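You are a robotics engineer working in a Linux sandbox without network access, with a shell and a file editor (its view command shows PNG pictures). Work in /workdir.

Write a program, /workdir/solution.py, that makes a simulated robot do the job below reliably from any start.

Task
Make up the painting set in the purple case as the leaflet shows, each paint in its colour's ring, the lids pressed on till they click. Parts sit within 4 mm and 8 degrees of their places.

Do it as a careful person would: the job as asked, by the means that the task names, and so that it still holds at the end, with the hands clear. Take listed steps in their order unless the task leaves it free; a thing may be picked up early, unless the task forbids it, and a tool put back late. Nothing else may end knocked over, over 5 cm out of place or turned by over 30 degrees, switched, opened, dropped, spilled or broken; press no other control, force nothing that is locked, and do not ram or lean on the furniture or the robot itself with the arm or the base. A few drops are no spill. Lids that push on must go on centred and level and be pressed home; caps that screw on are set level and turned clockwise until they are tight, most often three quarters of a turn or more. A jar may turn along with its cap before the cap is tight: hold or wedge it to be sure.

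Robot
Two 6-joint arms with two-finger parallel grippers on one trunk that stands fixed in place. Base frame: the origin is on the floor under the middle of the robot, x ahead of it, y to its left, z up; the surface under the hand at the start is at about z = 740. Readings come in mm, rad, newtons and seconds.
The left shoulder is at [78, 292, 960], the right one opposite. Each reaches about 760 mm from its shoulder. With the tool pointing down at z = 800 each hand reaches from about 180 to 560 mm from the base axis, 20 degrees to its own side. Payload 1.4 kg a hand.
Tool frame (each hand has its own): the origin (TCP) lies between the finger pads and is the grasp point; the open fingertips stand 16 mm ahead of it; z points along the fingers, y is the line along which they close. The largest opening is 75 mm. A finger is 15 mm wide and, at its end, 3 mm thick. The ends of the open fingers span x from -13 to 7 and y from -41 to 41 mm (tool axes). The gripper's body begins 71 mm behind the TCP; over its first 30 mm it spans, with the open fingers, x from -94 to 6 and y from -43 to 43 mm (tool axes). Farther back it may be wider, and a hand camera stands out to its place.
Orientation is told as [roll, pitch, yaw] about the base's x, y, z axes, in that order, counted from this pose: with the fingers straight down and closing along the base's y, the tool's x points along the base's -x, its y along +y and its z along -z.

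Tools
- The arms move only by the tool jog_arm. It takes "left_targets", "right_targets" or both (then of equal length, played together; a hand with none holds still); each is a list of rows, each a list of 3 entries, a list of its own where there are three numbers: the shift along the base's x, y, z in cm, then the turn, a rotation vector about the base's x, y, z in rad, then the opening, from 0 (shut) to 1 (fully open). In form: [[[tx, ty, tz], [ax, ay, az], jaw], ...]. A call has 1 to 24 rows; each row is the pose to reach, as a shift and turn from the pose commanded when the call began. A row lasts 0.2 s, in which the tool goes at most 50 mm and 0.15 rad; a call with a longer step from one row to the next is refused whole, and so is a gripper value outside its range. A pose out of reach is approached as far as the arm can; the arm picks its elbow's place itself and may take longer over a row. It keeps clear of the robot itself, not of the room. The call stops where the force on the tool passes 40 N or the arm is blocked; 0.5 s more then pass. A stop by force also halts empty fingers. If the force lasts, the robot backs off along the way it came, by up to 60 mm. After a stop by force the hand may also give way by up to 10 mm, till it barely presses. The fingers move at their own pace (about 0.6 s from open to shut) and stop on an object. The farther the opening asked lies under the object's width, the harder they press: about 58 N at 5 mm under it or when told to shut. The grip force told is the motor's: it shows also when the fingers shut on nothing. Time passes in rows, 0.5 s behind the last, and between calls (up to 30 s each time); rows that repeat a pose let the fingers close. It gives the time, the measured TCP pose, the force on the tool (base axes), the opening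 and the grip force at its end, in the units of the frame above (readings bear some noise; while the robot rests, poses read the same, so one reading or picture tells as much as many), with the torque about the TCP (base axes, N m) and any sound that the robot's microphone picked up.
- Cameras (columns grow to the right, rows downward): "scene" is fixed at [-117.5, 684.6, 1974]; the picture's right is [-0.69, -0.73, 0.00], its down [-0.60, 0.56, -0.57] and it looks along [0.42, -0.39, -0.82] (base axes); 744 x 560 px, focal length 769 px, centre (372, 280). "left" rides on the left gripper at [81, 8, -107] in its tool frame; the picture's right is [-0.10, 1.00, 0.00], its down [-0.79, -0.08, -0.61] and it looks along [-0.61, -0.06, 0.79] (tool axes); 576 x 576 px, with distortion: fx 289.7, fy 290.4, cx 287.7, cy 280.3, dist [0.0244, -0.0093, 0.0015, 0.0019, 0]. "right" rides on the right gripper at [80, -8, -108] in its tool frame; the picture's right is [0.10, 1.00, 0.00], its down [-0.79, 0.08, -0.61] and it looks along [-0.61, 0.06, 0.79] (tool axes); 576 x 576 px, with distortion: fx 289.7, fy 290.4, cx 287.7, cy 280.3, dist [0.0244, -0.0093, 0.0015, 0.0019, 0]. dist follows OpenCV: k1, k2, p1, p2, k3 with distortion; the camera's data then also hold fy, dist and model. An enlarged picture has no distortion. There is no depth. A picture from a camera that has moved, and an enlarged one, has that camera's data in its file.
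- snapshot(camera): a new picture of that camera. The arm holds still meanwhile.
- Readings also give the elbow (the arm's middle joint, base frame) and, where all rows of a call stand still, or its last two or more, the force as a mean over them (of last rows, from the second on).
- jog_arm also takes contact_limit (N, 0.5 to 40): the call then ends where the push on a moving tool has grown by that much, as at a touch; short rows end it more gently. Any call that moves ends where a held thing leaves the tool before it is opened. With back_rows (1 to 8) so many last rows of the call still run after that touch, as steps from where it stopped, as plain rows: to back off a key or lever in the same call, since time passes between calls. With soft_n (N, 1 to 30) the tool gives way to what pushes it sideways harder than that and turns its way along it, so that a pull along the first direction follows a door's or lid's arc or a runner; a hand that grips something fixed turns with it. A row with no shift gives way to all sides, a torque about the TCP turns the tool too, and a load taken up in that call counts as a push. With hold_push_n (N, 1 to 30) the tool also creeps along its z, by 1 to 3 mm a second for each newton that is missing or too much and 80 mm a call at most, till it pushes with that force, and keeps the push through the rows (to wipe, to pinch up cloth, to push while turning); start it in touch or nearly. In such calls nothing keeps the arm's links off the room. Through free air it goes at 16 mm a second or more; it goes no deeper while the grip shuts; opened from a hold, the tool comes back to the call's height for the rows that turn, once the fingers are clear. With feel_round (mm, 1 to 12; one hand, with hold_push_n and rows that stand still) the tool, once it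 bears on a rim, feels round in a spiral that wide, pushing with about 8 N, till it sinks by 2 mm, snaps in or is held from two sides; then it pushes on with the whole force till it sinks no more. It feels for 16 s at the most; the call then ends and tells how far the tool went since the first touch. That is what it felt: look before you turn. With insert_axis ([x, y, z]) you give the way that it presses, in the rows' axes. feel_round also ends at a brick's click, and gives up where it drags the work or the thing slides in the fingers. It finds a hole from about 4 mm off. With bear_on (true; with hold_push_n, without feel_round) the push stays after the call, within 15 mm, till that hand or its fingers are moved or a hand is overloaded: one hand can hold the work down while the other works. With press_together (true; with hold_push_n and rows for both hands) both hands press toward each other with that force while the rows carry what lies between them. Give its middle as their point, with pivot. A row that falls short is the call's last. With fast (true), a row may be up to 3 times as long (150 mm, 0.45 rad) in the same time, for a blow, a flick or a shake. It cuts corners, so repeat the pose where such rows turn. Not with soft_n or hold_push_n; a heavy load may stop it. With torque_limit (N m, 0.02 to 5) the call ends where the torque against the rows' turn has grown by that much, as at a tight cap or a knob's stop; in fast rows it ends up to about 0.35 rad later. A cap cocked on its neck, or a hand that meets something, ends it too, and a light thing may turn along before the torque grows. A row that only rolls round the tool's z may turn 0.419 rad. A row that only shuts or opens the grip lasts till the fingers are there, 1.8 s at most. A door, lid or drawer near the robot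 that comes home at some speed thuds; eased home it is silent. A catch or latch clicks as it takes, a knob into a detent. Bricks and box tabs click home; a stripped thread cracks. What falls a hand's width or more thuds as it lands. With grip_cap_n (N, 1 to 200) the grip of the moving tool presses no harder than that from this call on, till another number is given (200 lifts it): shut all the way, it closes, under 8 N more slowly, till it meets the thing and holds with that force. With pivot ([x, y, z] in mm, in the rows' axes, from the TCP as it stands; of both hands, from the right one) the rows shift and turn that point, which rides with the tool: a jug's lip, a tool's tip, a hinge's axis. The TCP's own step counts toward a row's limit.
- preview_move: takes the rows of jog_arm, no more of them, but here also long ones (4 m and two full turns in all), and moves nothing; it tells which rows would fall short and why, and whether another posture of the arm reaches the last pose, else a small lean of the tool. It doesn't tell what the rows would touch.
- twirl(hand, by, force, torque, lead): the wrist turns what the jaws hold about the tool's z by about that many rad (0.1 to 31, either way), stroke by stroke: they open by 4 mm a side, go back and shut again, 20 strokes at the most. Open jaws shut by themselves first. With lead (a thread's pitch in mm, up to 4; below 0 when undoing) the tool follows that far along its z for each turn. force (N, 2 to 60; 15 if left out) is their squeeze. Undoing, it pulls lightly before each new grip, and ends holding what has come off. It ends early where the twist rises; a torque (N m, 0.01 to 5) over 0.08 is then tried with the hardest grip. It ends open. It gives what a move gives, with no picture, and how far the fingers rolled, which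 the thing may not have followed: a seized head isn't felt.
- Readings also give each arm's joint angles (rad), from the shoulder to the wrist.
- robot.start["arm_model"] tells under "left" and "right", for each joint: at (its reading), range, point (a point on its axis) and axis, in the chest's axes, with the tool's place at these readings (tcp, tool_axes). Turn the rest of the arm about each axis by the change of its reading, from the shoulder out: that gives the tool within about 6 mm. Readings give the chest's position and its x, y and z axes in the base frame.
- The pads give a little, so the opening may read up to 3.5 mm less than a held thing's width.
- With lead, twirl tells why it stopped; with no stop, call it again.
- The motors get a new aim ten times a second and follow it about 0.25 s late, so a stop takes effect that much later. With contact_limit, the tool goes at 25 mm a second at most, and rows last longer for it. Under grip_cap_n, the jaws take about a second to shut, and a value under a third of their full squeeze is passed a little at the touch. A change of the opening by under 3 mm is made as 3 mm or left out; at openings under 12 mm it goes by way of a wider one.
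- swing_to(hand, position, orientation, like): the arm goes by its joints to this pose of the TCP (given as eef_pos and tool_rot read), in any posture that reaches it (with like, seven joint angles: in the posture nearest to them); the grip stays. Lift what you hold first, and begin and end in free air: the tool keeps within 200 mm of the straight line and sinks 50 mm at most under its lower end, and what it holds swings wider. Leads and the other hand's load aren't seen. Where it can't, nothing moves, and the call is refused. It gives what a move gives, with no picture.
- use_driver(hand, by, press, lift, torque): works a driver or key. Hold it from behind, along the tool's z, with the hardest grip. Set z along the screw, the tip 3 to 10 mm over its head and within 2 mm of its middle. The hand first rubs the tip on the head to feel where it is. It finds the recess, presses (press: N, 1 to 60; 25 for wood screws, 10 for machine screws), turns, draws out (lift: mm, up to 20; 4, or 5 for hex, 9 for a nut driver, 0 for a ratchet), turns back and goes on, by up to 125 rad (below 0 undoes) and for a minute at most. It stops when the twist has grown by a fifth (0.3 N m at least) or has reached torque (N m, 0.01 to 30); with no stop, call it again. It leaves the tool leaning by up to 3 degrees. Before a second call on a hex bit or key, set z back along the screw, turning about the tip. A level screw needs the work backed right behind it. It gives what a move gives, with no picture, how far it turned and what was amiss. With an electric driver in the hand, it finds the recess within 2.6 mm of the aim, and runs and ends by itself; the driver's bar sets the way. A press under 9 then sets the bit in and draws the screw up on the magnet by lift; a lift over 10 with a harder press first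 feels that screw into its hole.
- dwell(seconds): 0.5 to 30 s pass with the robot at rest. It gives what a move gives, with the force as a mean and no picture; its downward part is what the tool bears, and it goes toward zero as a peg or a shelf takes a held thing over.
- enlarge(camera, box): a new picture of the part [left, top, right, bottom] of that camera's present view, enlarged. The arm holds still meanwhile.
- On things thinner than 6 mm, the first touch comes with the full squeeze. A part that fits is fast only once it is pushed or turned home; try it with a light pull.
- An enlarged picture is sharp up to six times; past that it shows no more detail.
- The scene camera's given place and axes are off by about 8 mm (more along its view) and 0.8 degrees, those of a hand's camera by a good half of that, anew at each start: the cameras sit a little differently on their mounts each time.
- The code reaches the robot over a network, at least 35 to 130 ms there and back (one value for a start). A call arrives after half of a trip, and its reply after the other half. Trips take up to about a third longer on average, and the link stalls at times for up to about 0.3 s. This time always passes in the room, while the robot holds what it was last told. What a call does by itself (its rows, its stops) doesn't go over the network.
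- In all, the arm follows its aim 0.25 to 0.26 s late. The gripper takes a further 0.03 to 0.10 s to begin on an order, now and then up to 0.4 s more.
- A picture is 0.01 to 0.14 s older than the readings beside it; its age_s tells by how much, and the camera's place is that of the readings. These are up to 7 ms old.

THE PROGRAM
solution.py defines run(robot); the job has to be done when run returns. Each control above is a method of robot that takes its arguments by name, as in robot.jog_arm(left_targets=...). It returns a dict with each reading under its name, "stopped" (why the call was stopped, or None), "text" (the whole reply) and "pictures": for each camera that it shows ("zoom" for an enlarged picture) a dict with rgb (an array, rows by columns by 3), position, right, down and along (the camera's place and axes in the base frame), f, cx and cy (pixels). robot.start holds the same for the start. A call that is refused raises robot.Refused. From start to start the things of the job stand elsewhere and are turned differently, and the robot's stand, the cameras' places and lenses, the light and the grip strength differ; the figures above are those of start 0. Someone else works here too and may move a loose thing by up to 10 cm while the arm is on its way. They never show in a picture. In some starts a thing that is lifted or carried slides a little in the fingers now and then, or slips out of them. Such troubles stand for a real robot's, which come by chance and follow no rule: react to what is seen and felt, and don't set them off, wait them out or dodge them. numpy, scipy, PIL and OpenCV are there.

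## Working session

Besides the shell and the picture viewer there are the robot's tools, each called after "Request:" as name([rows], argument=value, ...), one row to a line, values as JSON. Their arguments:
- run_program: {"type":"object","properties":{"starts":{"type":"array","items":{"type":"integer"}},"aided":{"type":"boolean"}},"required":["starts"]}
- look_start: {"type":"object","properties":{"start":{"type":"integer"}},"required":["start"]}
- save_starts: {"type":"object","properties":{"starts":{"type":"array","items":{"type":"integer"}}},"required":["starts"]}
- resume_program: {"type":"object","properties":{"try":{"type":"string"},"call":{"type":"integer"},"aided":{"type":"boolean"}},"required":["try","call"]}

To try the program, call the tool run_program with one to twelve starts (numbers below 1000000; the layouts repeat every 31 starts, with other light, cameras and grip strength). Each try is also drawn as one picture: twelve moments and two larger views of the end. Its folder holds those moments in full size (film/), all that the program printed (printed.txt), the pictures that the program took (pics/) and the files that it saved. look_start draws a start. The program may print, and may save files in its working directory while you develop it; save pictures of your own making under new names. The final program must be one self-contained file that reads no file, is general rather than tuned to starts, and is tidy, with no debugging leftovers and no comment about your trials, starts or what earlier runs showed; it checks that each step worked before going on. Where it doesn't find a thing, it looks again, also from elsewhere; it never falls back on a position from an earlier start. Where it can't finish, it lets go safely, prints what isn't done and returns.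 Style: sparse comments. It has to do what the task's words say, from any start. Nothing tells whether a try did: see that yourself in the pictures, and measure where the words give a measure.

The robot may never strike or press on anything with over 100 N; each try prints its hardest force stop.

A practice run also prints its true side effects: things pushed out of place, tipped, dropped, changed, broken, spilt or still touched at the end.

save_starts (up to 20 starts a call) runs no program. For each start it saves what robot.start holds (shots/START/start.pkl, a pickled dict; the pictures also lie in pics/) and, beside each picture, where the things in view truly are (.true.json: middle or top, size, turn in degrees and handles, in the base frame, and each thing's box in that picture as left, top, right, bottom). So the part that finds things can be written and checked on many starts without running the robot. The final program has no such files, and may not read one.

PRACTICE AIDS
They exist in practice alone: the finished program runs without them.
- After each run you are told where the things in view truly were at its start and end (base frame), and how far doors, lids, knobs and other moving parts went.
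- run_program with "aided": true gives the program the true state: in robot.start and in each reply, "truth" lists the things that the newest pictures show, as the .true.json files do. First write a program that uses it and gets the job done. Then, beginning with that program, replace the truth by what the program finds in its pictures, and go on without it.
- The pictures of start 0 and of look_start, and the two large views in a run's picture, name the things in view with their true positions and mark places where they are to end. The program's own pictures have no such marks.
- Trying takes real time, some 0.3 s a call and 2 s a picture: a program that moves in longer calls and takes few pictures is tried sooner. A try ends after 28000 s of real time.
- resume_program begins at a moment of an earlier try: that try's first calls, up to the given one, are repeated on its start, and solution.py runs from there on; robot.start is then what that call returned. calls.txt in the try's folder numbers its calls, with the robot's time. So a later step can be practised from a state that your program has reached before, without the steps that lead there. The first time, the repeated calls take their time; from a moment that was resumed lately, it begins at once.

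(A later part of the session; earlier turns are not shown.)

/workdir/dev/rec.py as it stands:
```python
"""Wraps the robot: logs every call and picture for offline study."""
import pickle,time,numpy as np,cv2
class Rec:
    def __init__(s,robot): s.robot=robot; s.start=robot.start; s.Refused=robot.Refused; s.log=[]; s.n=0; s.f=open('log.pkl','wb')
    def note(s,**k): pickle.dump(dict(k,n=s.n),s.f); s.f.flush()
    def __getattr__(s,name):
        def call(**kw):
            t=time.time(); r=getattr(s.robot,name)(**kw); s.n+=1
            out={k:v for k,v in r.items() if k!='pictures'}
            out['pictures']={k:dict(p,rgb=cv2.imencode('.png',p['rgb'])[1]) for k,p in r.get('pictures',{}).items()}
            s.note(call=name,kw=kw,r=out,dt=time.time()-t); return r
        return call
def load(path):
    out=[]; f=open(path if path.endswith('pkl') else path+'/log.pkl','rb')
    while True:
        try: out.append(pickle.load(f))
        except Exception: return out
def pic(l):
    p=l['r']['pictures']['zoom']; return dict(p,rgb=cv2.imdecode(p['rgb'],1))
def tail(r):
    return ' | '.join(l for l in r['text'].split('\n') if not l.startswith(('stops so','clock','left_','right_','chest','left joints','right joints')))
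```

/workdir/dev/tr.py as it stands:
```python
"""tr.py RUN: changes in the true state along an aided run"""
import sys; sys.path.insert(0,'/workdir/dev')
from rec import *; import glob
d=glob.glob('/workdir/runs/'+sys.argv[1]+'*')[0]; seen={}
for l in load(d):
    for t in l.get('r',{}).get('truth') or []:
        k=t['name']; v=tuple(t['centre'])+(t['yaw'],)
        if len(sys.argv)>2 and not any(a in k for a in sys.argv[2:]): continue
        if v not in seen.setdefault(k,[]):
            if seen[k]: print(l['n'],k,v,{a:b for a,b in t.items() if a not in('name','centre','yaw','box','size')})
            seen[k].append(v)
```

```bash
cd /workdir && cat src/40_arm.py src/50_rig.py src/35_gripper.py
```

```text
LOW = np.array([-2.58, -1.53, 0.27, -1.53, 0.06, -2.05])
HIGH = np.array([3.0, 2.05, 3.05, 1.53, 3.08, 2.05])
TOOL = np.array([44.0, 0.0, 166.3])
PARKED = np.array([-1.75, -0.5, 2.0, 1.5, np.pi / 2, 0.0])
STRAIGHT, FOLD = np.arctan2(60, 245), np.array([0, -0.489, 1, -0.511, 0, 0])
FLEX = np.array([0.0, 0.036, 0.023, 0.64, 1.25, 0.0]) * DEG
# The box that carries the arms, and balls (x, y, z, radius) that cover the open left hand, its fingers first.
PLATFORM = np.array([[-76.0, -440, 795], [162, 440, 860]])
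BALLS = np.array([(-3, 32, 1, 20), (-3, -32, 1, 20), (0, 47, -47, 19), (0, -47, -47, 19), (-79, 47, -66, 22),
                  (-79, -47, -66, 22), (-38, 23, -57, 39), (-38, -23, -57, 39), (89, 10, -123, 16), (-30, 9, -172, 46)])


def root(hand):
    return np.array([60.0, 300.0 * SIDE[hand], 960.0])


def links(hand, q):
    s = SIDE[hand]
    steps = [pose(root(hand), rz(-s * q[..., 0])), pose((20, 0, 0), ry(q[..., 1])), pose((0, 0, 264), ry(q[..., 2])),
             pose((-60, 0, 245), ry(q[..., 3])), pose((0, 0, 74), rx(-s * (q[..., 4] - np.pi / 2))),
             pose(R=rz(-s * q[..., 5])) @ pose(TOOL)]
    for i in range(1, 6):
        steps[i] = steps[i - 1] @ steps[i]
    return steps


def forward(hand, q):
    return links(hand, q)[-1]


def inverse(hand, T):
    """Joint angles for tool poses, and by how many mm the stretched arm would overreach them."""
    s, R = SIDE[hand], T[..., :3, :3]
    w = T[..., :3, 3] - R @ TOOL - root(hand)
    azimuth = np.arctan2(w[..., 1], w[..., 0])
    M = rz(-azimuth) @ R
    pitch, side = np.arctan2(M[..., 0, 2], M[..., 2, 2]) % (2 * np.pi), -np.arcsin(M[..., 1, 2].clip(-1, 1))
    N = rx(-side) @ ry(-pitch) @ M
    u, v = norm(w[..., :2]) - 20 - 74 * np.sin(pitch), w[..., 2] - 74 * np.cos(pitch)
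    upper, fore = 264.0, np.hypot(60, 245)
    bend = np.arccos(((u * u + v * v - upper ** 2 - fore ** 2) / (2 * upper * fore)).clip(-1, 1))
    q2 = np.arctan2(u, v) - np.arctan2(fore * np.sin(bend), upper + fore * np.cos(bend))
    q3 = bend + STRAIGHT
    q = vec(-s * azimuth, q2, q3, pitch - q2 - q3, np.pi / 2 - s * side, -s * np.arctan2(N[..., 1, 0], N[..., 0, 0]))
    return q, upper + fore - np.hypot(u, v)


def flex(hand, q):
    """How far the links' weight bends each joint beyond its reading."""
    L = links(hand, q)
    joints = [T[..., :3, 3] for T in L]
    middles = [(A + B) / 2 for A, B in zip(joints[1:4], joints[2:5])]
    middles += [(L[4] @ [0, 0, 20, 1])[..., :3], (L[5] @ [-39, 0, -96, 1])[..., :3]]
    bent = np.zeros(q.shape)
    for j in range(1, 5):
        lever = sum(w * (p - joints[j]) for p, w in zip(middles[j - 1:], (11.8, 9.8, 4.4, 3.9, 5.9)[j - 1:]))
        axis = -SIDE[hand] * L[j][..., :3, 0] if j == 4 else L[j][..., :3, 1]
        bent[..., j] = (np.cross(lever, -UP) * axis).sum(-1) / 1000 * FLEX[j]
    return bent


def crowding(hand, T, opening):
    """By how many mm a read tool pose must go forward for the hand to clear the platform and the arm's column."""
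    P = apply(T, BALLS[:, :3] * [1, SIDE[hand], 1])
    shut = SIDE[hand] * (37.5 - np.maximum(opening, 50) / 2)[..., None] * T[..., :3, 1]
    P[..., :2, :] -= np.stack([shut, -shut], -2)
    x, y, z = np.moveaxis(P, -1, 0)
    r, (_, _, low), (front, half, top) = BALLS[:, 3], *PLATFORM

    def ahead(radius, aside):
        return np.sqrt((radius ** 2 - aside ** 2).clip(0)) - 5 * (aside - radius).clip(0)

    platform = front + ahead(r, np.hypot((abs(y) - half).clip(0), np.maximum(z - top, low - z).clip(0)))
    column = root(hand)[0] + ahead(r + 64, np.hypot(abs(y) - 300, (z - root(hand)[2]).clip(0)))
    return (np.maximum(platform, column) - x).max(-1)


def behind_platform(eye, rays):
    t = [(corner + way * 6 - eye) / rays for corner, way in zip(PLATFORM, (-1, 1))]
    return np.minimum(*t).max(-1).clip(0) < np.maximum(*t).min(-1)


def attitude(heading, tilt=0.0, lean=0.0):
    """The tool's axes: facing `heading`, the closing line leaning, the fingers tilted forward about it."""
    return rz(heading) @ rx(lean) @ ry(-tilt) @ DOWN


def polar(hand, T):
    """A tool pose as radius, azimuth, height, heading off the azimuth, tilt and lean of the closing line."""
    d, R = T[:3, 3] - root(hand), T[:3, :3] @ DOWN
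    azimuth, heading = np.arctan2(d[1], d[0]), np.arctan2(-R[0, 1], R[1, 1])
    return np.array([norm(d[:2]), azimuth, T[2, 3], wrap(heading - azimuth), np.arctan2(R[2, 0], R[2, 2]),
                     np.arcsin(R[2, 1])])


def from_polar(hand, c):
    r, azimuth, z, heading, tilt, lean = np.moveaxis(c, -1, 0)
    p = vec(r * np.cos(azimuth) + root(hand)[0], r * np.sin(azimuth) + root(hand)[1], z)
    return pose(p, attitude(azimuth + heading, tilt, lean))


def sweep(hand, A, B, n):
    """Poses from A to B, straight but for keeping off the arm's base; what is level at both ends stays level."""
    c = np.linspace(polar(hand, A), polar(hand, B), n)
    d = np.linspace(A[:2, 3], B[:2, 3], n) - root(hand)[:2]
    c[:, 0], c[:, 1] = np.maximum(norm(d), min(c[0, 0], c[-1, 0], 400)), np.arctan2(d[:, 1], d[:, 0])
    return from_polar(hand, c)


class Calibration:
    """A Kalman filter for the arms' true joint zeros, bases and camera mounts, the scene camera and the case."""
    PART = {"left": slice(0, 17), "right": slice(17, 34), "scene": slice(34, 40), "case": slice(40, 43)}

    def __init__(self, mounts):
        self.mounts = mounts
        arm = np.r_[np.array([1.8, 0.6, 0.8, 3, 2.5, 2.5]) * DEG, 24, 22, 3, 0.25 * DEG, 0.35 * DEG,
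                    [4.5] * 3, [0.4 * DEG] * 3]
        self.cov = np.diag(np.r_[arm, arm, [12.0] * 3, [1.0 * DEG] * 3, 0, 0, 0] ** 2)
        self.x = np.zeros(43)
        self.x[[1, 18]], self.x[[10, 27]] = 0.65 * DEG, -1.0 * DEG
        # The errors are large, but together they leave the tool's place within a few mm of its reading.
        for hand in SIDE:
            q = inverse(hand, pose((300, 280 * SIDE[hand], 950), DOWN))[0]
            self.learn(hand, lambda x: self.tool(hand, q, x), forward(hand, q), stiffness([2.5, 2.5, 100], 90),
                       stiffness(0.1, 1))

    def of(self, name, x=None):
        return (self.x if x is None else x)[self.PART[name]]

    def base(self, hand, x=None):
        return nudged(pose(root(hand)), np.r_[self.of(hand, x)[6:11], 0]) @ pose(-root(hand))

    def offsets(self, hand, q, x=None):
        return self.of(hand, x)[:6] + flex(hand, q)

    def shortfall(self, hand, q, x=None):
        """The reach, in mm, that the nearly straight arm lacks; it goes with the wrist's offset."""
        return abs(209 * self.of(hand, x)[3] * np.cos(q[..., 0]) + 2.5)

    def tool(self, hand, q, x=None):
        q = q + self.offsets(hand, q, x)
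        bend = q[..., 2] - STRAIGHT
        truly = np.sqrt(bend ** 2 + (self.shortfall(hand, q, x) / 129) ** 2 / (bend ** 2 + 0.0155))
        return self.base(hand, x) @ forward(hand, q + (truly - bend)[..., None] * FOLD)

    def joints(self, hand, T):
        """Joint readings for true tool poses, and how many mm of reach are left there."""
        q, spare = inverse(hand, inv(self.base(hand)) @ T)
        short, truly = self.shortfall(hand, q), q[..., 2] - STRAIGHT
        u = np.maximum(truly ** 2 + 0.0155, short / 64.5)
        bend = np.sqrt(np.maximum((u + np.sqrt((u ** 2 - (short / 64.5) ** 2).clip(0))) / 2 - 0.0155, 0.0144))
        q = q + (bend - truly)[..., None] * FOLD
        return q - self.offsets(hand, q), spare - np.maximum(short - 1, 1)

    def mount(self, hand, x=None):
        return nudged(self.mounts[hand], self.of(hand, x)[11:])

    def camera(self, view, x=None):
        if view.name == "scene":
            return nudged(view.given, self.of("scene", x))
        read = view.given @ inv(self.mounts[view.name])
        return self.tool(view.name, view.q, x) @ inv(forward(view.name, view.q)) @ read @ self.mount(view.name, x)

    def case(self, x=None):
        return flat(*self.of("case", x))

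    def loosen_case(self, mm):
        self.cov[40:, 40:] += np.diag([mm, mm, mm / 120]) ** 2

    def learn(self, name, predict, seen, information, noise):
        """Takes in a seen pose; one that lies far off the prediction counts for less."""
        cov = np.linalg.inv(information + stiffness(100, 30)) + np.linalg.inv(noise)
        x = self.x
        for _ in range(3):
            T = predict(x)
            J = np.zeros((6, len(x)))
            for i in np.r_[self.PART[name], self.PART["case"]]:
                J[:, i] = between(T, predict(x + 1e-5 * (np.arange(len(x)) == i))) / 1e-5
            off = between(T, seen) + J @ (x - self.x)
            S = J @ self.cov @ J.T + cov
            surprise = np.sqrt(off @ np.linalg.solve(S, off) / 6)
            gain = self.cov @ J.T @ np.linalg.inv(S + cov * max(surprise ** 2 / 4 - 1, 0))
            x = self.x + gain @ off
        self.x, self.cov = x, self.cov - gain @ J @ self.cov
        self.cov = (self.cov + self.cov.T) / 2


class Setback(Exception):
    """A step did not turn out as planned."""


class Refusal(Setback):
    pass


class Rig:
    """Moves the arms and takes pictures in true, calibrated coordinates.

    The joints are soft: they stop short of their aim by LAG, and a force is made by aiming past the pose.
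    Each joint is brought to a fine pose from one known side, from SLACK away."""
    LAG = np.array([2.8, 8.0, 3.0, 2.0, 3.5, 3.0]) / 1000
    SLACK = np.array([14.0, 26.0, 18.0, 18.0, 14.0, 14.0]) / 1000
    CREEP = np.array([1, 0.6, 0.35, 0.17, 0.05, 0])
    GIVE = 1 / np.array([80.0, 75.0, 80.0, 10.0, 10.0, 10.0]) + FLEX

    def __init__(self, robot):
        self.robot, self.pictures, self.clicks = robot, robot.start["pictures"], 0
        self.take(robot.start)
        self.aim, self.jaw = dict(self.read), dict.fromkeys(SIDE, 75.0)
        self.white = {name: View(picture).white for name, picture in self.pictures.items()}
        self.cal = Calibration({hand: inv(self.read[hand]) @ given_pose(self.pictures[hand]) for hand in SIDE})
        self.way, self.miss = np.ones(6), np.zeros(6)

    def take(self, state):
        self.state = state
        turns = {hand: Rotation.from_euler("xyz", state[hand + "_tool_rot"]).as_matrix() for hand in SIDE}
        self.read = {hand: pose(state[hand + "_eef_pos"], turns[hand] @ DOWN) for hand in SIDE}

    def order(self, control, arguments):
        try:
            self.take(control(**arguments))
        except self.robot.Refused as refusal:
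            raise Refusal(f"a move was refused: {refusal}")
        self.clicks += "snap" in self.state["text"]
        return self.state["stopped"]

    def settle(self, hand, stop=None):
        """Takes the aim back to where the arm stands, as a move that was cut short leaves it unknown."""
        self.aim[hand] = self.read[hand]
        with contextlib.suppress(Refusal):
            self.order(self.robot.swing_to, self.posture(hand, inverse(hand, self.aim[hand])[0]))
        if stop:
            raise Setback(stop)

    def q(self, hand):
        return np.delete(self.state[hand + "_joint angles"], 2)

    def opening(self, hand):
        return self.state[hand + "_opening"]

    def tool(self, hand):
        q = self.q(hand)
        return self.cal.tool(hand, q) @ inv(forward(hand, q)) @ self.read[hand]

    def sent(self, hand):
        return inverse(hand, self.aim[hand])[0]

    def joints(self, hand, T, least=0.3):
        """Joint angles for tool poses, shifted to keep `least` mm of reach, the wrist's range and off the trunk."""
        q, spare = self.cal.joints(hand, T)
        inward = unit((root(hand) - T[..., :3, 3]) * [1, 1, 0])
        ahead = crowding(hand, forward(hand, q), self.opening(hand)).clip(0)
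        shift = inward * (least - spare).clip(0)[..., None] + vec(ahead, 0, 0)
        for _ in range(8):
            q = self.cal.joints(hand, pose(shift) @ T)[0]
            shift = shift + inward * 130 * (q[..., 3:4] - HIGH[3]).clip(0)
        return q.clip(LOW, HIGH)

    @staticmethod
    def posture(hand, q):
        T = forward(hand, q)
        return dict(hand=hand, position=T[:3, 3].tolist(), like=np.insert(q, 2, 0).tolist(),
                    orientation=Rotation.from_matrix(T[:3, :3] @ DOWN).as_euler("xyz").tolist())

    def go(self, hand, q):
        """Goes to a posture through free air, row by row where a swing is refused."""
        try:
            stop = self.order(self.robot.swing_to, self.posture(hand, q))
        except Refusal:
            note("SWING REFUSED")  # dev
            return self.play(hand, np.linspace(self.sent(hand), q, 16))
        self.aim[hand] = forward(hand, q)
        if stop:
            self.settle(hand, stop)

    def play(self, hand, rows, jaws=None, **options):
        """Goes through rows of joint angles."""
        jaws = np.broadcast_to(self.jaw[hand] if jaws is None else jaws, len(rows)).clip(0, 75)
        todo = list(zip(forward(hand, np.clip(rows, LOW, HIGH)), jaws))
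        while todo:
            first, aim, targets = self.aim[hand], self.aim[hand], []
            while todo and len(targets) < 24 and norm(between(first, aim)[3:]) < 2.3:
                x, self.jaw[hand] = between(aim, todo[0][0]), todo[0][1]
                steps = int(max(norm(x[:3]) / 49.5, norm(x[3:]) / 0.145)) + 1
                aim, todo = nudged(aim, x / steps), todo[steps == 1:]
                x = between(first, aim)
                targets.append([(x[:3] / 10).tolist(), x[3:].tolist(), float(self.jaw[hand] / 75)])
            stop = self.order(self.robot.jog_arm, {hand + "_targets": targets, **options})
            self.aim[hand] = aim
            if stop or "out of reach" in self.state["text"]:
                note("STOP" if stop else "OUT OF REACH", self.state["text"][-200:])  # dev
                self.settle(hand, stop)

    def route(self, hand, stations, step):
        """Rows from the present command through true tool poses, eased in and out at each."""
        rows, share = [self.sent(hand)], np.linspace(0, 1, 41)
        stations = [self.tool(hand)] + list(stations)
        room = [np.clip(self.cal.joints(hand, T)[1], 0.3, 12) for T in stations]
        room[1:-1] = np.maximum(room[1:-1], min(room[0], room[-1]) + 2)
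        for A, B, ends in zip(stations, stations[1:], zip(room, room[1:])):
            q = self.joints(hand, sweep(hand, A, B, len(share)), np.interp(share, (0, 1), ends))
            starting = (len(rows) == 1) & (abs(q[20] - q[0]) > 0.005)
            lead = np.where(starting, np.sign(q[20] - q[0]) * self.LAG, rows[-1] - q[0])
            q = (q + (1 - share[:, None]) ** 2 * lead).clip(LOW, HIGH)
            dense = forward(hand, q)
            moves = np.array([between(S, T) for S, T in zip(dense, dense[1:])])
            paces = [norm(moves[:, :3]) / step, norm(moves[:, 3:]) / 0.14, abs(np.diff(q, axis=0)).max(1) / 0.18]
            cost = np.r_[0, np.cumsum(np.max(paces, 0) + 1e-6)]
            k = np.arange(int(cost[-1] + 2.2)) + 0.5
            marks = np.cumsum(np.minimum(np.minimum(k, k[::-1]) / 2.2, 1))
            rows += list(vec(*[np.interp(marks / marks[-1] * cost[-1], cost, c) for c in q.T]))
        return np.array(rows[1:])

    def move(self, hand, *stations, jaw=None, step=45.0, rest=0):
        rows = self.route(hand, stations, step)
        self.play(hand, np.r_[rows, np.tile(rows[-1], (rest, 1))], jaw)

    def arrive(self, hand, *stations, jaw=None, step=45.0):
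        """Creeps onto the last pose from the sides that a descent from there keeps; gives whether it got there."""
        q = self.joints(hand, raised(stations[-1], np.array([0, -10])))
        self.way = np.where(q[1] - q[0] < -0.002, -1, 1)
        rows = self.route(hand, stations, step)
        blend = np.linspace(0, 1, min(len(rows), 4) + 1)[1:, None]
        rows[-len(blend):] += blend * self.way * (self.LAG - self.SLACK)
        self.play(hand, np.r_[rows, q[0] + self.way * (self.LAG - self.SLACK * self.CREEP[:, None])], jaw)
        off = between(self.tool(hand), self.cal.tool(hand, q[0]))
        self.miss = off.clip(-8, 8) * [0.7, 0.7, 0.7, 0, 0, 0]
        return norm(off[:3]) < 15

    def descent(self, hand, T, top):
        """Rows that come straight down onto T from `top` mm above it, after `arrive`."""
        steady = np.linspace(top - 5, 2, max(int(top / 9), 1) + 1)
        heights = np.r_[top - np.array([0, 0, 0.5, 1.5, 3]), steady, 0.5, 0]
        fade = np.r_[1, self.CREEP, np.zeros(len(heights))][:len(heights), None]
        return self.joints(hand, raised(nudged(T, self.miss), heights)) + self.way * (self.LAG - self.SLACK * fade)

    def led(self, rows):
        """Rows that go on from a descent, each joint led by its lag in the way that it turns."""
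        way, out = self.way, []
        for before, q in zip(rows, rows[1:]):
            way = np.where(abs(q - before) > 0.002, np.sign(q - before), way)
            out.append(q + way * self.LAG)
        return np.array(out)

    def push(self, hand, q, point, force):
        """The change of aim that makes a point of the tool bear on things with this force, in N."""
        q = q[..., None, :]
        lever = (forward(hand, q + 1e-4 * np.eye(6)) - forward(hand, q)) @ np.r_[point, 1] / 0.1
        return self.GIVE * (lever[..., :3] @ force[..., None])[..., 0]

    def grip(self, hand, force):
        """Shuts the fingers with the aim taken back to where the arm stands, as their motion frees its joints."""
        self.play(hand, [inverse(hand, self.read[hand])[0]] * 2, [self.jaw[hand], 0], grip_cap_n=force)

    def look(self, name, box=None):
        height, width = self.pictures[name]["rgb"].shape[:2]
        reply = self.robot.enlarge(camera=name, box=[float(b) for b in (box or (0, 0, width, height))])
        view = View(reply["pictures"]["zoom"], name, self.white[name])
        self.white[name] = view.white
        if name == "scene":
            for hand in SIDE:
                hide_arm(view, self.cal.camera(view), self.cal.base(hand) @ np.array(links(hand, self.q(hand))))
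        else:
            view.q, view.opening = self.q(name), self.opening(name)
            self.read[name] = view.given @ inv(self.cal.mounts[name])
            hide_gripper(view, self.cal.mount(name), 1.5)
        cam = self.cal.camera(view)
        view.hidden |= behind_platform(cam[:3, 3], view.rays(cam, vec(*np.meshgrid(*map(np.arange, view.size)))))
        return view

    def look_at(self, name, points):
        """An enlarged picture that takes in these points."""
        p = self.pictures[name]
        cam = nudged(given_pose(p), self.cal.of("scene")) if name == "scene" else \
            self.tool(name) @ self.cal.mount(name)
        v = apply(inv(cam), points)
        size = np.array(p["rgb"].shape[1::-1])
        u = (p["f"] * v[:, :2] / np.maximum(v[:, 2:], 1) + [p["cx"], p["cy"]]).clip(0, size)
        half = size / 2 * max((np.ptp(u, axis=0) / size).max(), 1 / 6)
        middle = ((u.max(0) + u.min(0)) / 2).clip(half, size - half)
        return self.look(name, [*(middle - half), *(middle + half)])


# A finger's corners in the tool frame, with y counted outward from its pad.
FINGER_BACK = np.array([[5.7, 2.7, 16.0], [5.7, 7.0, -10.5], [5.7, 24.3, -51.5]])
FINGER_PAD = np.array([[5.3, 0.2, 16.5], [-6.5, 0.1, 16.2], [-18.5, 0.1, 2.5], [-46, 1.9, -27.5]])


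def on_finger(P, side, opening):
    return (np.asarray(P, float) + [0, opening / 2, 0]) * [1, side, 1]


def finger_room(held, opening):
    """How far the fingers stay above the foot of a part that they hold."""
    corners = np.concatenate([on_finger(np.r_[FINGER_PAD, FINGER_BACK], side, opening) for side in (-1, 1)])
    return apply(inv(held), corners)[:, 2].min()


def along_line(corners, step):
    s = np.r_[0, np.cumsum(norm(np.diff(corners, axis=0)))]
    t = np.linspace(0, s[-1], int(s[-1] / step) + 2)
    return vec(*[np.interp(t, s, c) for c in corners.T])


def hide_gripper(view, mount, margin):
    view.hidden[:] = 0
    grow = margin * view.f / 130
    tip = np.r_[FINGER_BACK[:2], FINGER_PAD[:3]]
    base = np.r_[FINGER_BACK[1:], FINGER_PAD[2:], [[5.7, 28, -64], [-70, 2, -58], [5.7, 0, -64]]]
    for side in (-1, 1):
        for P in (tip, base):
            view.hide(view.project(mount, on_finger(P, side, view.opening)), grow)
    view.hide(view.project(mount, [[x, y, z] for y in (-66, 66) for x, z in ((6, -53), (10, -125))]), grow)


def align_fingers(view, mount, reaches):
    """Fits the camera's pose in the tool frame to the fingers' outlines; gives it and its information matrix."""
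    parts = []
    for side in (-1, 1):
        for line, inward in ((FINGER_BACK, (0, -1, 0)), (FINGER_PAD, (0, 1, 0)),
                             (np.array([[5.5, 0.9, 16.4], [5.5, 1.9, 16.4]]), (0, 0, -1))):
            P = on_finger(along_line(line, 1.5 if len(line) > 2 else 0.2), side, view.opening)
            P = P[1:-1][(P[1:-1, 2] > -40) & (P[1:-1, 0] > -36)]
            parts.append((P, unit(np.gradient(P, axis=0)), np.tile(np.multiply(inward, [1, side, 1]), (len(P), 1))))
    P, along, inward = [np.concatenate(p) for p in zip(*parts)]
    first, H = mount, None
    for reach in reaches:
        u, n = view.normals(mount, P, along, inward)
        offset, strength, _, behind = scan(view, u, n, reach, lambda c: -np.minimum(c.max(2), 4.7))
        ok = (strength > 0.2) & (abs(chroma(behind)).max(1) < 0.2)
        if ok.sum() < 40:
            return first, None
        g = view.slopes(mount, P[ok], n[ok])
        x, H, r = robust_step(-np.c_[g, np.cross(P[ok] - mount[:3, 3], g)], offset[ok], stiffness(4, 0.4),
                              between(mount, first), max(0.5, reach / 5))
        mount = nudged(mount, x)
    return mount, H / 6 if (abs(r) < 1).sum() > 0.45 * len(P) else None


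def hide_arm(view, cam, frames):
    ball = np.r_[np.eye(3), -np.eye(3), unit(np.indices((2, 2, 2)).reshape(3, -1).T - 0.5)]
    joints = list(frames[:5, :3, 3]) + list(apply(frames[5], [[-44, 0, -70], [0, 0, -20]]))
    for A, B in zip(joints, joints[1:]):
        P = np.r_[A + 55 * ball, B + 55 * ball]
        if ((P - cam[:3, 3]) @ cam[:3, 2]).min() > 30:
            view.hide(view.project(cam, P))


def hand_points(mount):
    """Points on the hand's outside, and for each the way it goes along y as the fingers open."""
    lines = (np.r_[FINGER_BACK, [[5.7, 28, -64]]], np.array([[5.7, 0, 16.3], [5.7, 0, -40]]),
             np.array([[5.7, 2.7, 16.3], [-7, 2.7, 16.3], [-94, 22, -50]]),
             np.array([[5.7, 0, 16.3], [-7, 0, 16.3], [-94, 2, -50], [-94, 22, -50], [-94, 22, -64]]))
    finger = np.concatenate([along_line(line, 7) for line in lines])
    body = [along_line(np.array([[x, -45, z], [x, 45, z]]), 15) for x, z in ((7, -56), (7, -100), (-94, -71))]
    body.append(np.array([[-85, y, z] for y in (-35, 35) for z in (-120, -180, -240)]))
    camera = [apply(mount, along_line(np.array([[-14, -10, z], [14, -10, z]]), 7)) for z in (1, -10, -22)]
    camera.append(apply(mount, [[x, 12, z] for x in (-14, 14) for z in (1, -22)]))
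    fixed = np.concatenate(body + camera)
    return (np.r_[finger, finger * [1, -1, 1], fixed],
            np.r_[np.ones(len(finger)), -np.ones(len(finger)), np.zeros(len(fixed))])
```

```bash
cd /workdir && cat dev/n24.py dev/rp.py dev/q1.py; ls runs | tail -30; cat runs/*041*154*/printed.txt 2>/dev/null | head -40
```

```text
import sys; sys.path.insert(0,'dev')
from q1 import *
from rp import Run
W=mk(24); R=Run('039_start24'); cal=R.cal(338); W.cal.x[:]=cal.x; W.cal.mounts=cal.mounts
np.set_printoptions(suppress=True,precision=1,linewidth=190)
print(W.cal.x[40:42],W.cal.x[42]/DEG, 'corners',apply(W.cal.case(),rectangle(-160,160,-104,104))[:,:2])
print('base',cal.x[6:9],cal.x[23:26])
for p in W.parts: print(p.model.name,p.xy)
lids=W.loose('lid')
part=min(lids,key=lambda p:norm(p.xy-[186,46])) if lids else None
if part is None or norm(part.xy-[186,46])>20:
    part=W.lost('lid')[0]
part.pose=flat(185.1,45.5,0,740)
for p in W.parts:
    if p is not part: p.pose=None
P=Planner(W); maps=P.maps(part); g=Grasps(part.model)
for h in SIDE:
    T=part.pose@g.pose
    Z=np.zeros_like(maps[0])
    c=P.strain(h,T,g.opening,(Z,Z,Z))
    for i in np.flatnonzero(np.isfinite(c)):
        pts=P.points(h,T[i],g.opening[i],2); 
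        idx=W.cell(pts).round().astype(int); cl=pts[:,2]-TABLE-maps[1][idx[:,1],idx[:,0]]; k=cl.argmin()
        print(h,g.heading[i]*10,round(TILTS[g.tilt[i]]/DEG),round(c[i],1),'clear',round(cl[k],1),pts[k],apply(inv(T[i]),pts[k]))
for h in SIDE:
    d=P.drag(h,part,maps); print(h,d.cost,d.pull, None if d.grasp is None else np.arccos(-d.grasp[2,2])/DEG, None if d.grasp is None else d.grasp[:3,3])
    if d.grasp is not None: print(W.cal.joints(h,part.pose@d.grasp)[0].round(2).tolist())
for p,c in zip(W.lost('red')+W.lost('pink')+W.lost('blue')+W.lost('green')+W.lost('yellow'),['red','pink','blue','green','yellow']): p.place=c; p.pose=W.pose_of(p)
for k in range(3):
    m=P.plan(part,['red'],'left'); print(type(m).__name__,m.hand,m.cost,np.arccos(-m.grasp[2,2])/DEG,part.xy)
    if not isinstance(m,Drag): break
    part.pose=pose(39*m.pull)@part.pose
"""Replay helpers."""
import sys,glob,pickle; sys.path.insert(0,'/workdir/dev')
from core import *; import core; from rec import *; from mont import mont; from common import *
np.set_printoptions(suppress=True,precision=1,linewidth=190)
def rd(r,h): return pose(r[h+'_eef_pos'],Rotation.from_euler('xyz',r[h+'_tool_rot']).as_matrix()@DOWN)
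def qq(r,h): return np.delete(r[h+'_joint angles'],2)
class Run:
    def __init__(s,name):
        s.d=sorted(glob.glob('/workdir/runs/'+name+'*'))[0]; s.all=load(s.d); s.L={l['n']:l for l in s.all if 'call' in l}
        last={}
        for n in sorted(s.L):
            r=s.L[n]['r']; last.update({k:v for k,v in r.items() if k.startswith(('left','right'))}); r.update(last)
        s.fits=[l for l in s.all if l.get('tag')=='fit']
        n=int(s.d.split('start')[-1]); import json
        j=lambda h:json.load(open(f'{s.d}/pics/000_{h}.json'))
        s.mounts={}
        for l in s.L.values():
            if l['call']=='enlarge' and l['kw']['camera'] in SIDE and l['kw']['camera'] not in s.mounts and l['kw']['box'][2]-l['kw']['box'][0]>570:
                h=l['kw']['camera']; s.mounts[h]=inv(rd(l['r'],h))@given_pose(l['r']['pictures']['zoom'])
    def cal(s,n):
        c=Calibration(s.mounts); f=min(s.fits,key=lambda f:abs(f['n']-n)); c.x=f['x'].copy(); return c
    def view(s,n,cal=None):
        l=s.L[n]; h=l['kw']['camera']; v=View(pic(l),h)
        if h in SIDE: v.q,v.opening=qq(l['r'],h),l['r'][h+'_opening']; hide_gripper(v,(cal or s.cal(n)).mount(h),1.5)
        return v
def aims(R):
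    """n -> (hand, list of commanded poses of the rows)"""
    A={}; out={}
    for n in sorted(R.L):
        l=R.L[n]; kw=l['kw']; r=l['r']
        if l['call']=='swing_to':
            h=kw['hand']; A[h]=pose(kw['position'],Rotation.from_euler('xyz',kw['orientation']).as_matrix()@DOWN); out[n]=(h,[A[h]])
        elif l['call']=='jog_arm':
            h='left' if 'left_targets' in kw else 'right'
            if h not in A: continue
            Ts=[nudged(A[h],np.r_[np.array(a)*10,b]) for a,b,c in kw[h+'_targets']]; out[n]=(h,Ts)
            A[h]=rd(r,h) if r['stopped'] else Ts[-1]
    return out
import sys,time; sys.path.insert(0,'dev')
from p1 import *; from common import *
def mk(s):
    st=start(s); rd=lambda h:pose(st[h+'_eef_pos'],Rotation.from_euler('xyz',st[h+'_tool_rot']).as_matrix()@DOWN)
    cal=Calibration({h:inv(rd(h))@given_pose(st['pictures'][h]) for h in SIDE}); TR=truth(s); t=TR[0]; cal.x[40:]=*t['centre'][:2],t['yaw']*DEG
    W=World(cal); v=View(st['pictures']['scene'],'scene'); case=cal.case()
    eye=align_case_roughly(v,inv(case)@v.given,stiffness(15,1.5)); eye=align_case(v,eye,stiffness(10,1),reaches=(4,3,2))[0]
    W.chart(v,case@eye); W.find_leaflet()
    x0=min(t['centre'][0] for t in TR)-45; W.green[:]=(W.grid[...,0]>x0)&(abs(W.grid[...,1]-60)<640); W.dark[:]=0; W.mat[:]=0; cal.x[[6,23]]=float(__import__('os').environ.get('BX',0)); cal.x[[3,20]]=cal.x[6]/240
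    for t in TR[1:]:
        m=MODELS[kind(t['name'])]; yaw=t['yaw']*DEG
        if m.name=='brush': yaw=np.pi+wrap(yaw-np.pi,np.pi)
        p=W.lost(m.name)[0]; p.pose=flat(*t['centre'][:2],yaw,t['foot_top_z'][0])
        W.put(p,p.pose)
    return W
if __name__=='__main__':
  G={}
  for s in map(int,sys.argv[1:]):
    W=mk(s); P=Planner(W); P.grasps=G; t0=time.time(); out=[]; hand=None
    far=lambda p:-min(norm(p.xy-root(h)[:2]) for h in SIDE)
    for names in (list(FIGURES),['brush'],list(PAINTS),['lid']):
        for p in sorted([p for n in names for p in W.loose(n)],key=far):
            name=p.model.name; txt=name[:4]+':'
            for k in range(5):
                places=[q for q in (SLOTS if name=='brush' else PAINTS if name=='lid' else [name]) if not any(o.place==q and o.model is p.model for o in W.parts)]
                m=P.plan(p,places,hand)
                if m is None: txt+='FAIL'; break
                hand=m.hand; txt+=f"{hand[0]}{np.arccos(-m.grasp[2,2])/DEG:.0f}"+(f"({m.cost:.0f})" if k==0 else '')
                if getattr(m,"place",0): p.place=m.place; break
                D=isinstance(m,Drag); p.pose=pose(39*m.pull)@p.pose if D else m.goal; txt+='D' if D else 't'
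            if len(txt)>13 or 'FAIL' in txt: out.append(txt)
    print(s,'L' if W.leaflet is not None else '-',round(time.time()-t0),' '.join(out),flush=True)
039_start74
039_start83
039_start86
039_start88
039_start90
039_start98
040_start110
040_start125
040_start126
040_start127
040_start128
040_start130
040_start133
040_start135
040_start138
040_start139
040_start142
040_start24
041_start137
041_start140
041_start143
041_start144
041_start146
041_start147
041_start148
041_start149
041_start151
041_start154
041_start155
041_start159
heart: it is not where it was
[129] SETBACK heart it is not where it was
yellow: there is no way to take it
[177] SETBACK yellow there is no way to take it
yellow: there is no way to take it
[249] SETBACK yellow there is no way to take it
yellow: there is no way to take it
[325] SETBACK yellow there is no way to take it
yellow: there is no way to take it
[338] SETBACK yellow there is no way to take it
Not done: yellow, lid
[349] clock 698.20
```

```bash
cd /workdir && head -70 runs/041_start154/notes.txt | cut -c1-170; python3 dev/tr.py 041_start154 | head -30
```

```text
[4] case scene 874 0.86
[7] case left 931 0.93
[9] case left 843 0.92
[11] case left 975 0.95
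[13] case left 788 0.91
[15] case left 688 0.83
[21] case right 805 0.88
[23] case right 785 0.88
[25] case right 791 0.92
[27] case right 878 0.90
[29] case right 919 0.89
[41] scan scene lost ['star', 'butterfly', 'daisy', 'frog', 'heart', 'paw', 'red', 'yellow', 'green', 'blue', 'pink', 'lid', 'lid', 'brush', 'brush']
[41] scan scene lost ['star', 'butterfly', 'daisy', 'frog', 'heart', 'red', 'yellow', 'green', 'blue', 'pink', 'lid', 'lid', 'brush', 'brush']
[41] scan scene lost ['butterfly', 'daisy', 'frog', 'heart', 'red', 'yellow', 'green', 'blue', 'pink', 'lid', 'lid']
[41] scan scene lost ['butterfly', 'daisy', 'frog', 'heart', 'yellow', 'green']
[41] scan scene lost ['daisy', 'yellow']
[41] scan scene lost ['yellow']
[41] scan scene lost []
[41] scan scene lost []
[41] scan scene lost []
[41] PLAN star [318.1 528.7] left 0.00 star 1.92
[44] lying star [ 4.2  0.8 -2. ] 737.97 0.89 0.89 1.00
[45] lying star [0.  0.4 0.1] 738.04 0.90 0.90 1.00
[45] PLAN star [322.4 529.8] left 0.00 star 0.92
[47] confirm star [-0.  -0.2  0.7] [0.3 0.1 0.2] 0.85 0.63 1.00
[47] around [-0.   1.5  0.2] 1.22 [ 0.1 -0.   0.2] miss [ 0.   1.7 -0.5] [1.  0.4 1.2]
[48] gripped 41.50 42.48 22.20
[49] in hand [ 0.1  0.1 -0.2] [-0.5 -0.8  1.6] 0.82 0.66 1
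[49] sides [0. 0.]
[52] in hand [-0.4 -0.6 -1.1] [ 0.8 -1.2  0.6] 0.91 0.77 5
[53] case left 426 0.87
[53] poise [2.2 1.  2.1] [-0.9  1.  -0.6] miss [0.4 0.2 1.1]
[54] EDGE star u [0.5 0.9] end [-0.1  0.7 -7.6] [-0.2  0.1  0.3]
[56] case left 460 0.91
[56] seated star [-0.3  0.9  0.1] [ 0.1 -1.   0.3] 0.95 1.00 1.00
[56] PLAN daisy [559.8 525.6] left 19.00 daisy 0.13
[59] lying daisy [ 3.6 -0.1  1.8] 741.83 0.94 0.93 1.00
[60] lying daisy [-0.2 -0.   0.2] 742.03 0.94 0.94 1.00
[60] PLAN daisy [563.2 525.4] left 19.00 daisy 0.13
[62] confirm daisy [ 0.1  0.1 -0. ] [ 0.  -0.3 -0.1] 0.94 0.67 1.00
[62] around [-0.5 -0.5 -2.6] -0.31 [ 0.   0.1 -0. ] miss [-0.6 -0.6 -2.6] [0.8 0.6 1.9]
[64] confirm daisy [-0.2  0.2  0.1] [-0.  -0.3  0. ] 0.93 0.68 1.00
[64] around [-0.5  0.6 -0.2] 0.70 [0.  0.2 0.1] miss [-0.3  0.4 -0.3] [ 0.3  0.1 -0.2]
[65] gripped 38.90 39.78 21.10
[66] in hand [-0.2 -0.1 -0. ] [-0.2 -1.5  0.3] 0.93 0.65 2
[66] sides [-0.1  0.3]
[69] in hand [ 0.1  0.2 -0.2] [ 0.5 -0.5 -0.3] 0.93 0.76 2
[70] case left 356 0.77
[70] poise [ 1.5 -2.3  2.6] [-1.3  0.5  0.1] miss [ 0.7 -1.   1.6]
[71] EDGE daisy u [-0.2 -1. ] end [ 1.4  1.3 -7.8] [ 0.4 -0.3  0.1]
[73] case left 324 0.77
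[73] seated daisy [-1.1 -0.3  1.1] [-0.1  0.5 -0.3] 0.97 1.00 0.89
[73] PLAN butterfly [622.  350.3] left 24.00 butterfly 7.74
[75] lying butterfly [ 0.9 -0.2  0.4] 740.44 0.88 0.87 1.00
[76] lying butterfly [0.  0.  0.4] 740.85 0.89 0.90 1.00
[76] PLAN butterfly [622.9 350.1] left 24.00 butterfly 7.91
[78] confirm butterfly [0.1 0.3 0. ] [-0.6  0.1 -0. ] 0.88 0.57 1.00
[78] around [1.6 0.4 0.3] 1.43 [ 0.  -0.1 -0.2] miss [1.5 0.1 0.3] [0.7 0.1 1.1]
[79] gripped 52.80 54.13 20.90
[80] in hand [-0.1 -0.3  0.6] [0.  0.3 1. ] 0.81 0.52 4
[80] REGRIP butterfly 2.76
[83] confirm butterfly [-0.2 -0.1 -0.1] [-0.4  0.1 -0. ] 0.87 0.56 1.00
[83] around [ 2.3 -0.   1.8] 2.17 [-0.1 -0.1  0. ] miss [2.4 0.1 1.8] [0.7 0.1 1.1]
[84] gripped 52.80 54.13 20.40
[85] in hand [-0.1 -0.7  1. ] [-0.2  0.3  2.2] 0.83 0.55 4
[85] REGRIP butterfly 0.89
[88] confirm butterfly [-0.2 -0.4  0.2] [-0.7  0.2 -0. ] 0.87 0.57 1.00
[88] around [ 1.5 -0.8  0.1] 1.62 [0.2 0.  0.1] miss [ 1.6 -0.5 -0.1] [0.7 0.1 1.1]
[89] gripped 52.80 54.13 21.10
[90] in hand [-0.   0.3  2.8] [-1.4  0.6  0.9] 0.84 0.54 2
1 chunky paint brush (311.0, 386.0, 757.0, 167.0) {'tilt': 90, 'foot_top_z': [752.0, 762.0]}
1 paint pot lid (564.0, -320.0, 746.0, 70.0) {'tilt': 0, 'foot_top_z': [740.0, 752.0]}
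48 chunky plaster star (321.0, 528.0, 749.0, -86.0) {'tilt': 0, 'foot_top_z': [740.0, 758.0]}
50 chunky plaster star (377.0, 129.0, 780.0, -173.0) {'tilt': 8, 'foot_top_z': [767.0, 792.0]}
51 chunky plaster star (377.0, 129.0, 778.0, -173.0) {'tilt': 8, 'foot_top_z': [765.0, 791.0]}
54 chunky plaster star (377.0, 129.0, 761.0, -173.0) {'tilt': 1, 'foot_top_z': [752.0, 770.0]}
55 painting set case (362.0, 64.0, 749.0, -101.0) {'tilt': 0, 'foot_top_z': [740.0, 758.0]}
55 chunky plaster star (377.0, 129.0, 757.0, -173.0) {'tilt': 0, 'foot_top_z': [748.0, 766.0]}
65 chunky plaster daisy (562.0, 526.0, 749.0, 75.0) {'tilt': 0, 'foot_top_z': [740.0, 758.0]}
67 chunky plaster daisy (358.0, -4.0, 790.0, -40.0) {'tilt': 9, 'foot_top_z': [777.0, 803.0]}
68 chunky plaster daisy (352.0, 0.0, 775.0, -40.0) {'tilt': 10, 'foot_top_z': [761.0, 789.0]}
71 chunky plaster daisy (352.0, -3.0, 757.0, -40.0) {'tilt': 1, 'foot_top_z': [748.0, 767.0]}
79 chunky plaster butterfly (621.0, 352.0, 750.0, 124.0) {'tilt': 1, 'foot_top_z': [740.0, 759.0]}
81 chunky plaster butterfly (621.0, 352.0, 749.0, 124.0) {'tilt': 0, 'foot_top_z': [740.0, 759.0]}
84 chunky plaster butterfly (615.0, 353.0, 750.0, 127.0) {'tilt': 0, 'foot_top_z': [740.0, 759.0]}
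86 chunky plaster butterfly (616.0, 353.0, 749.0, 126.0) {'tilt': 0, 'foot_top_z': [740.0, 759.0]}
89 chunky plaster butterfly (612.0, 353.0, 753.0, 127.0) {'tilt': 0, 'foot_top_z': [743.0, 762.0]}
90 chunky plaster butterfly (613.0, 353.0, 753.0, 127.0) {'tilt': 0, 'foot_top_z': [744.0, 763.0]}
91 chunky plaster butterfly (442.0, 169.0, 789.0, -142.0) {'tilt': 5, 'foot_top_z': [777.0, 802.0]}
92 chunky plaster butterfly (365.0, 68.0, 775.0, -100.0) {'tilt': 8, 'foot_top_z': [761.0, 788.0]}
95 chunky plaster butterfly (363.0, 65.0, 758.0, -101.0) {'tilt': 1, 'foot_top_z': [748.0, 767.0]}
96 chunky plaster butterfly (363.0, 65.0, 757.0, -101.0) {'tilt': 0, 'foot_top_z': [748.0, 767.0]}
103 chunky plaster paw (446.0, 287.0, 752.0, 80.0) {'tilt': 0, 'foot_top_z': [743.0, 761.0]}
105 chunky plaster paw (343.0, 57.0, 793.0, -59.0) {'tilt': 7, 'foot_top_z': [781.0, 805.0]}
106 chunky plaster paw (290.0, 10.0, 776.0, -100.0) {'tilt': 9, 'foot_top_z': [763.0, 789.0]}
109 chunky plaster paw (290.0, 8.0, 758.0, -101.0) {'tilt': 2, 'foot_top_z': [749.0, 768.0]}
110 chunky plaster paw (290.0, 8.0, 757.0, -101.0) {'tilt': 0, 'foot_top_z': [748.0, 766.0]}
119 chunky plaster frog (595.0, 183.0, 751.0, 147.0) {'tilt': 0, 'foot_top_z': [742.0, 760.0]}
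121 chunky plaster frog (316.0, 142.0, 783.0, -100.0) {'tilt': 10, 'foot_top_z': [769.0, 798.0]}
122 chunky plaster frog (312.0, 143.0, 777.0, -100.0) {'tilt': 10, 'foot_top_z': [762.0, 792.0]}
```

```bash
cd /workdir && ls runs/041_start154 runs/041_start154/pics | head -40; cat dev/pp.py dev/ph.py dev/head.py dev/tail.py
```

```text
runs/041_start154:
calls.txt
film
film.png
fit_0044.jpg
fit_0045.jpg
fit_0047.jpg
fit_0049.jpg
fit_0052.jpg
fit_0056.jpg
fit_0059.jpg
fit_0060.jpg
fit_0062.jpg
fit_0064.jpg
fit_0066.jpg
fit_0069.jpg
fit_0073.jpg
fit_0075.jpg
fit_0076.jpg
fit_0078.jpg
fit_0080.jpg
fit_0083.jpg
fit_0085.jpg
fit_0088.jpg
fit_0090.jpg
fit_0093.jpg
fit_0097.jpg
fit_0099.jpg
fit_0100.jpg
fit_0102.jpg
fit_0104.jpg
fit_0107.jpg
fit_0111.jpg
fit_0113.jpg
fit_0114.jpg
fit_0116.jpg
fit_0118.jpg
fit_0120.jpg
fit_0123.jpg
fit_0127.jpg
"""pp.py RUN cols height n n n : montage of the pictures of these calls"""
import sys; sys.path.insert(0,'/workdir/dev')
from rec import *; from mont import mont
import glob
d=sorted(glob.glob('/workdir/runs/'+sys.argv[1]+'*'))[0]; L={l['n']:l for l in load(d) if 'call' in l}
ims=[]
for n in map(int,sys.argv[4:]):
    while 'zoom' not in L[n]['r']['pictures']: n-=1
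    im=pic(L[n])['rgb'].copy(); cv2.putText(im,str(n),(5,25),0,.9,(255,255,0),2); ims.append(im)
mont(ims,cols=int(sys.argv[2]),h=int(sys.argv[3]) or None)
"""ph.py RUN:n ... : pictures with what is hidden tinted"""
import sys; sys.path.insert(0,'/workdir/dev')
from rp import *
ims=[]; RS={}
for a in sys.argv[1:]:
    r,n=a.split(':'); n=int(n); R=RS.setdefault(r,None) or Run(r); RS[r]=R
    while R.L[n]['call']!='enlarge': n-=1
    cal=R.cal(n); v=R.view(n,cal); cam=cal.camera(v); im=(255*(v.rgb/255.)**0.7).astype(np.uint8)
    m=behind_platform(cam[:3,3],v.rays(cam,vec(*np.meshgrid(*map(np.arange,v.size)))))
    im[m]=im[m]*0.6+[100,0,0]; im[v.hidden>0]=im[v.hidden>0]*0.6+[0,0,100]
    print(a,n,v.name,cam[:3,3],'base',cal.x[6:9],cal.x[23:26],'scene',cal.x[34:37], 'white',v.white)
    cv2.putText(im,a[4:]+f' {n}',(5,25),0,.9,(255,255,0),2); ims.append(im)
mont(ims,cols=4,h=380)
import sys as _sys; _sys.path.insert(0,'/workdir/dev')
from rec import Rec as _Rec
import numpy as _np
_np.set_printoptions(suppress=True,precision=1,linewidth=190)
_R=[None]; _IMS=[]
def note(*a):
    r=_R[0]
    a=[f"[{r.n if r else 0}]"]+[f"{x:.2f}" if isinstance(x,(float,_np.floating)) else x for x in a]
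    if r:
        with open('notes.txt','a') as f: print(*a,file=f)
    if not r or a[1] in ('SETBACK','clock'): print(*a,flush=True)
def show(v,cam,f,size=75,px=240):
    r=_R[0]
    c=v.project(cam,f.pose[:3,3]+[0,0,8]); s=v.f/((f.pose[:3,3]-cam[:3,3])@cam[:3,2])*size/px*(2 if f.model.name=='brush' else 1)
    g=np.arange(px)-px/2; im=sample(v.rgb,c+s*vec(*np.meshgrid(g,g)))
    eye=inv(f.pose)@cam
    for P,col in((f.points,(255,0,0)),(v.project(eye,f.model.edges(eye[:3,3])[0]),(0,0,255))):
        for u in P: cv2.circle(im,tuple(((((u-c)/s+px/2)*16).clip(-9999,99999)).round().astype(int)),12,col,-1,cv2.LINE_AA,4)
    cv2.putText(im,f'{r.n if r else 0} {f.model.name} {f.share:.2f} {f.shown:.2f}',(3,12),0,.45,(255,255,0))
    if r: cv2.imwrite(f'fit_{r.n:04d}.jpg',im[...,::-1]); r.note(tag='fit',name=f.model.name,pose=f.pose,cam=cam,share=f.share,case=r.job.cal.case(),x=r.job.cal.x,held=r.job.held)
    else: _IMS.append(im)
def run(robot):
    robot=_R[0]=_Rec(robot); robot.job=Job(robot)
    try: robot.job.run()
    finally: note('clock',robot.job.rig.state['clock'])
```

```bash
cd /workdir && grep -n "yellow\|SETBACK\|scan" runs/041_start154/notes.txt | cut -c1-170 | head -40; python3 dev/pp.py 041_start154 3 420 41 178 180 182 184 186
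```

```text
12:[41] scan scene lost ['star', 'butterfly', 'daisy', 'frog', 'heart', 'paw', 'red', 'yellow', 'green', 'blue', 'pink', 'lid', 'lid', 'brush', 'brush']
13:[41] scan scene lost ['star', 'butterfly', 'daisy', 'frog', 'heart', 'red', 'yellow', 'green', 'blue', 'pink', 'lid', 'lid', 'brush', 'brush']
14:[41] scan scene lost ['butterfly', 'daisy', 'frog', 'heart', 'red', 'yellow', 'green', 'blue', 'pink', 'lid', 'lid']
15:[41] scan scene lost ['butterfly', 'daisy', 'frog', 'heart', 'yellow', 'green']
16:[41] scan scene lost ['daisy', 'yellow']
17:[41] scan scene lost ['yellow']
18:[41] scan scene lost []
19:[41] scan scene lost []
20:[41] scan scene lost []
111:[129] SETBACK heart it is not where it was
113:[133] scan left lost []
161:[177] SETBACK yellow there is no way to take it
241:[249] closer yellow [ 707.8 -189.8  738.1] 0.93 ('yellow', np.float64(0.9843574230171989))
242:[249] scan right lost []
243:[249] SETBACK yellow there is no way to take it
342:[325] closer yellow [ 708.6 -190.3  738.8] 0.91 ('yellow', np.float64(0.9861767188198504))
343:[325] scan right lost []
344:[325] SETBACK yellow there is no way to take it
375:[338] closer yellow [ 708.5 -190.3  739.3] 0.93 ('yellow', np.float64(0.9849923552769115))
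376:[338] scan right lost []
377:[338] SETBACK yellow there is no way to take it
```

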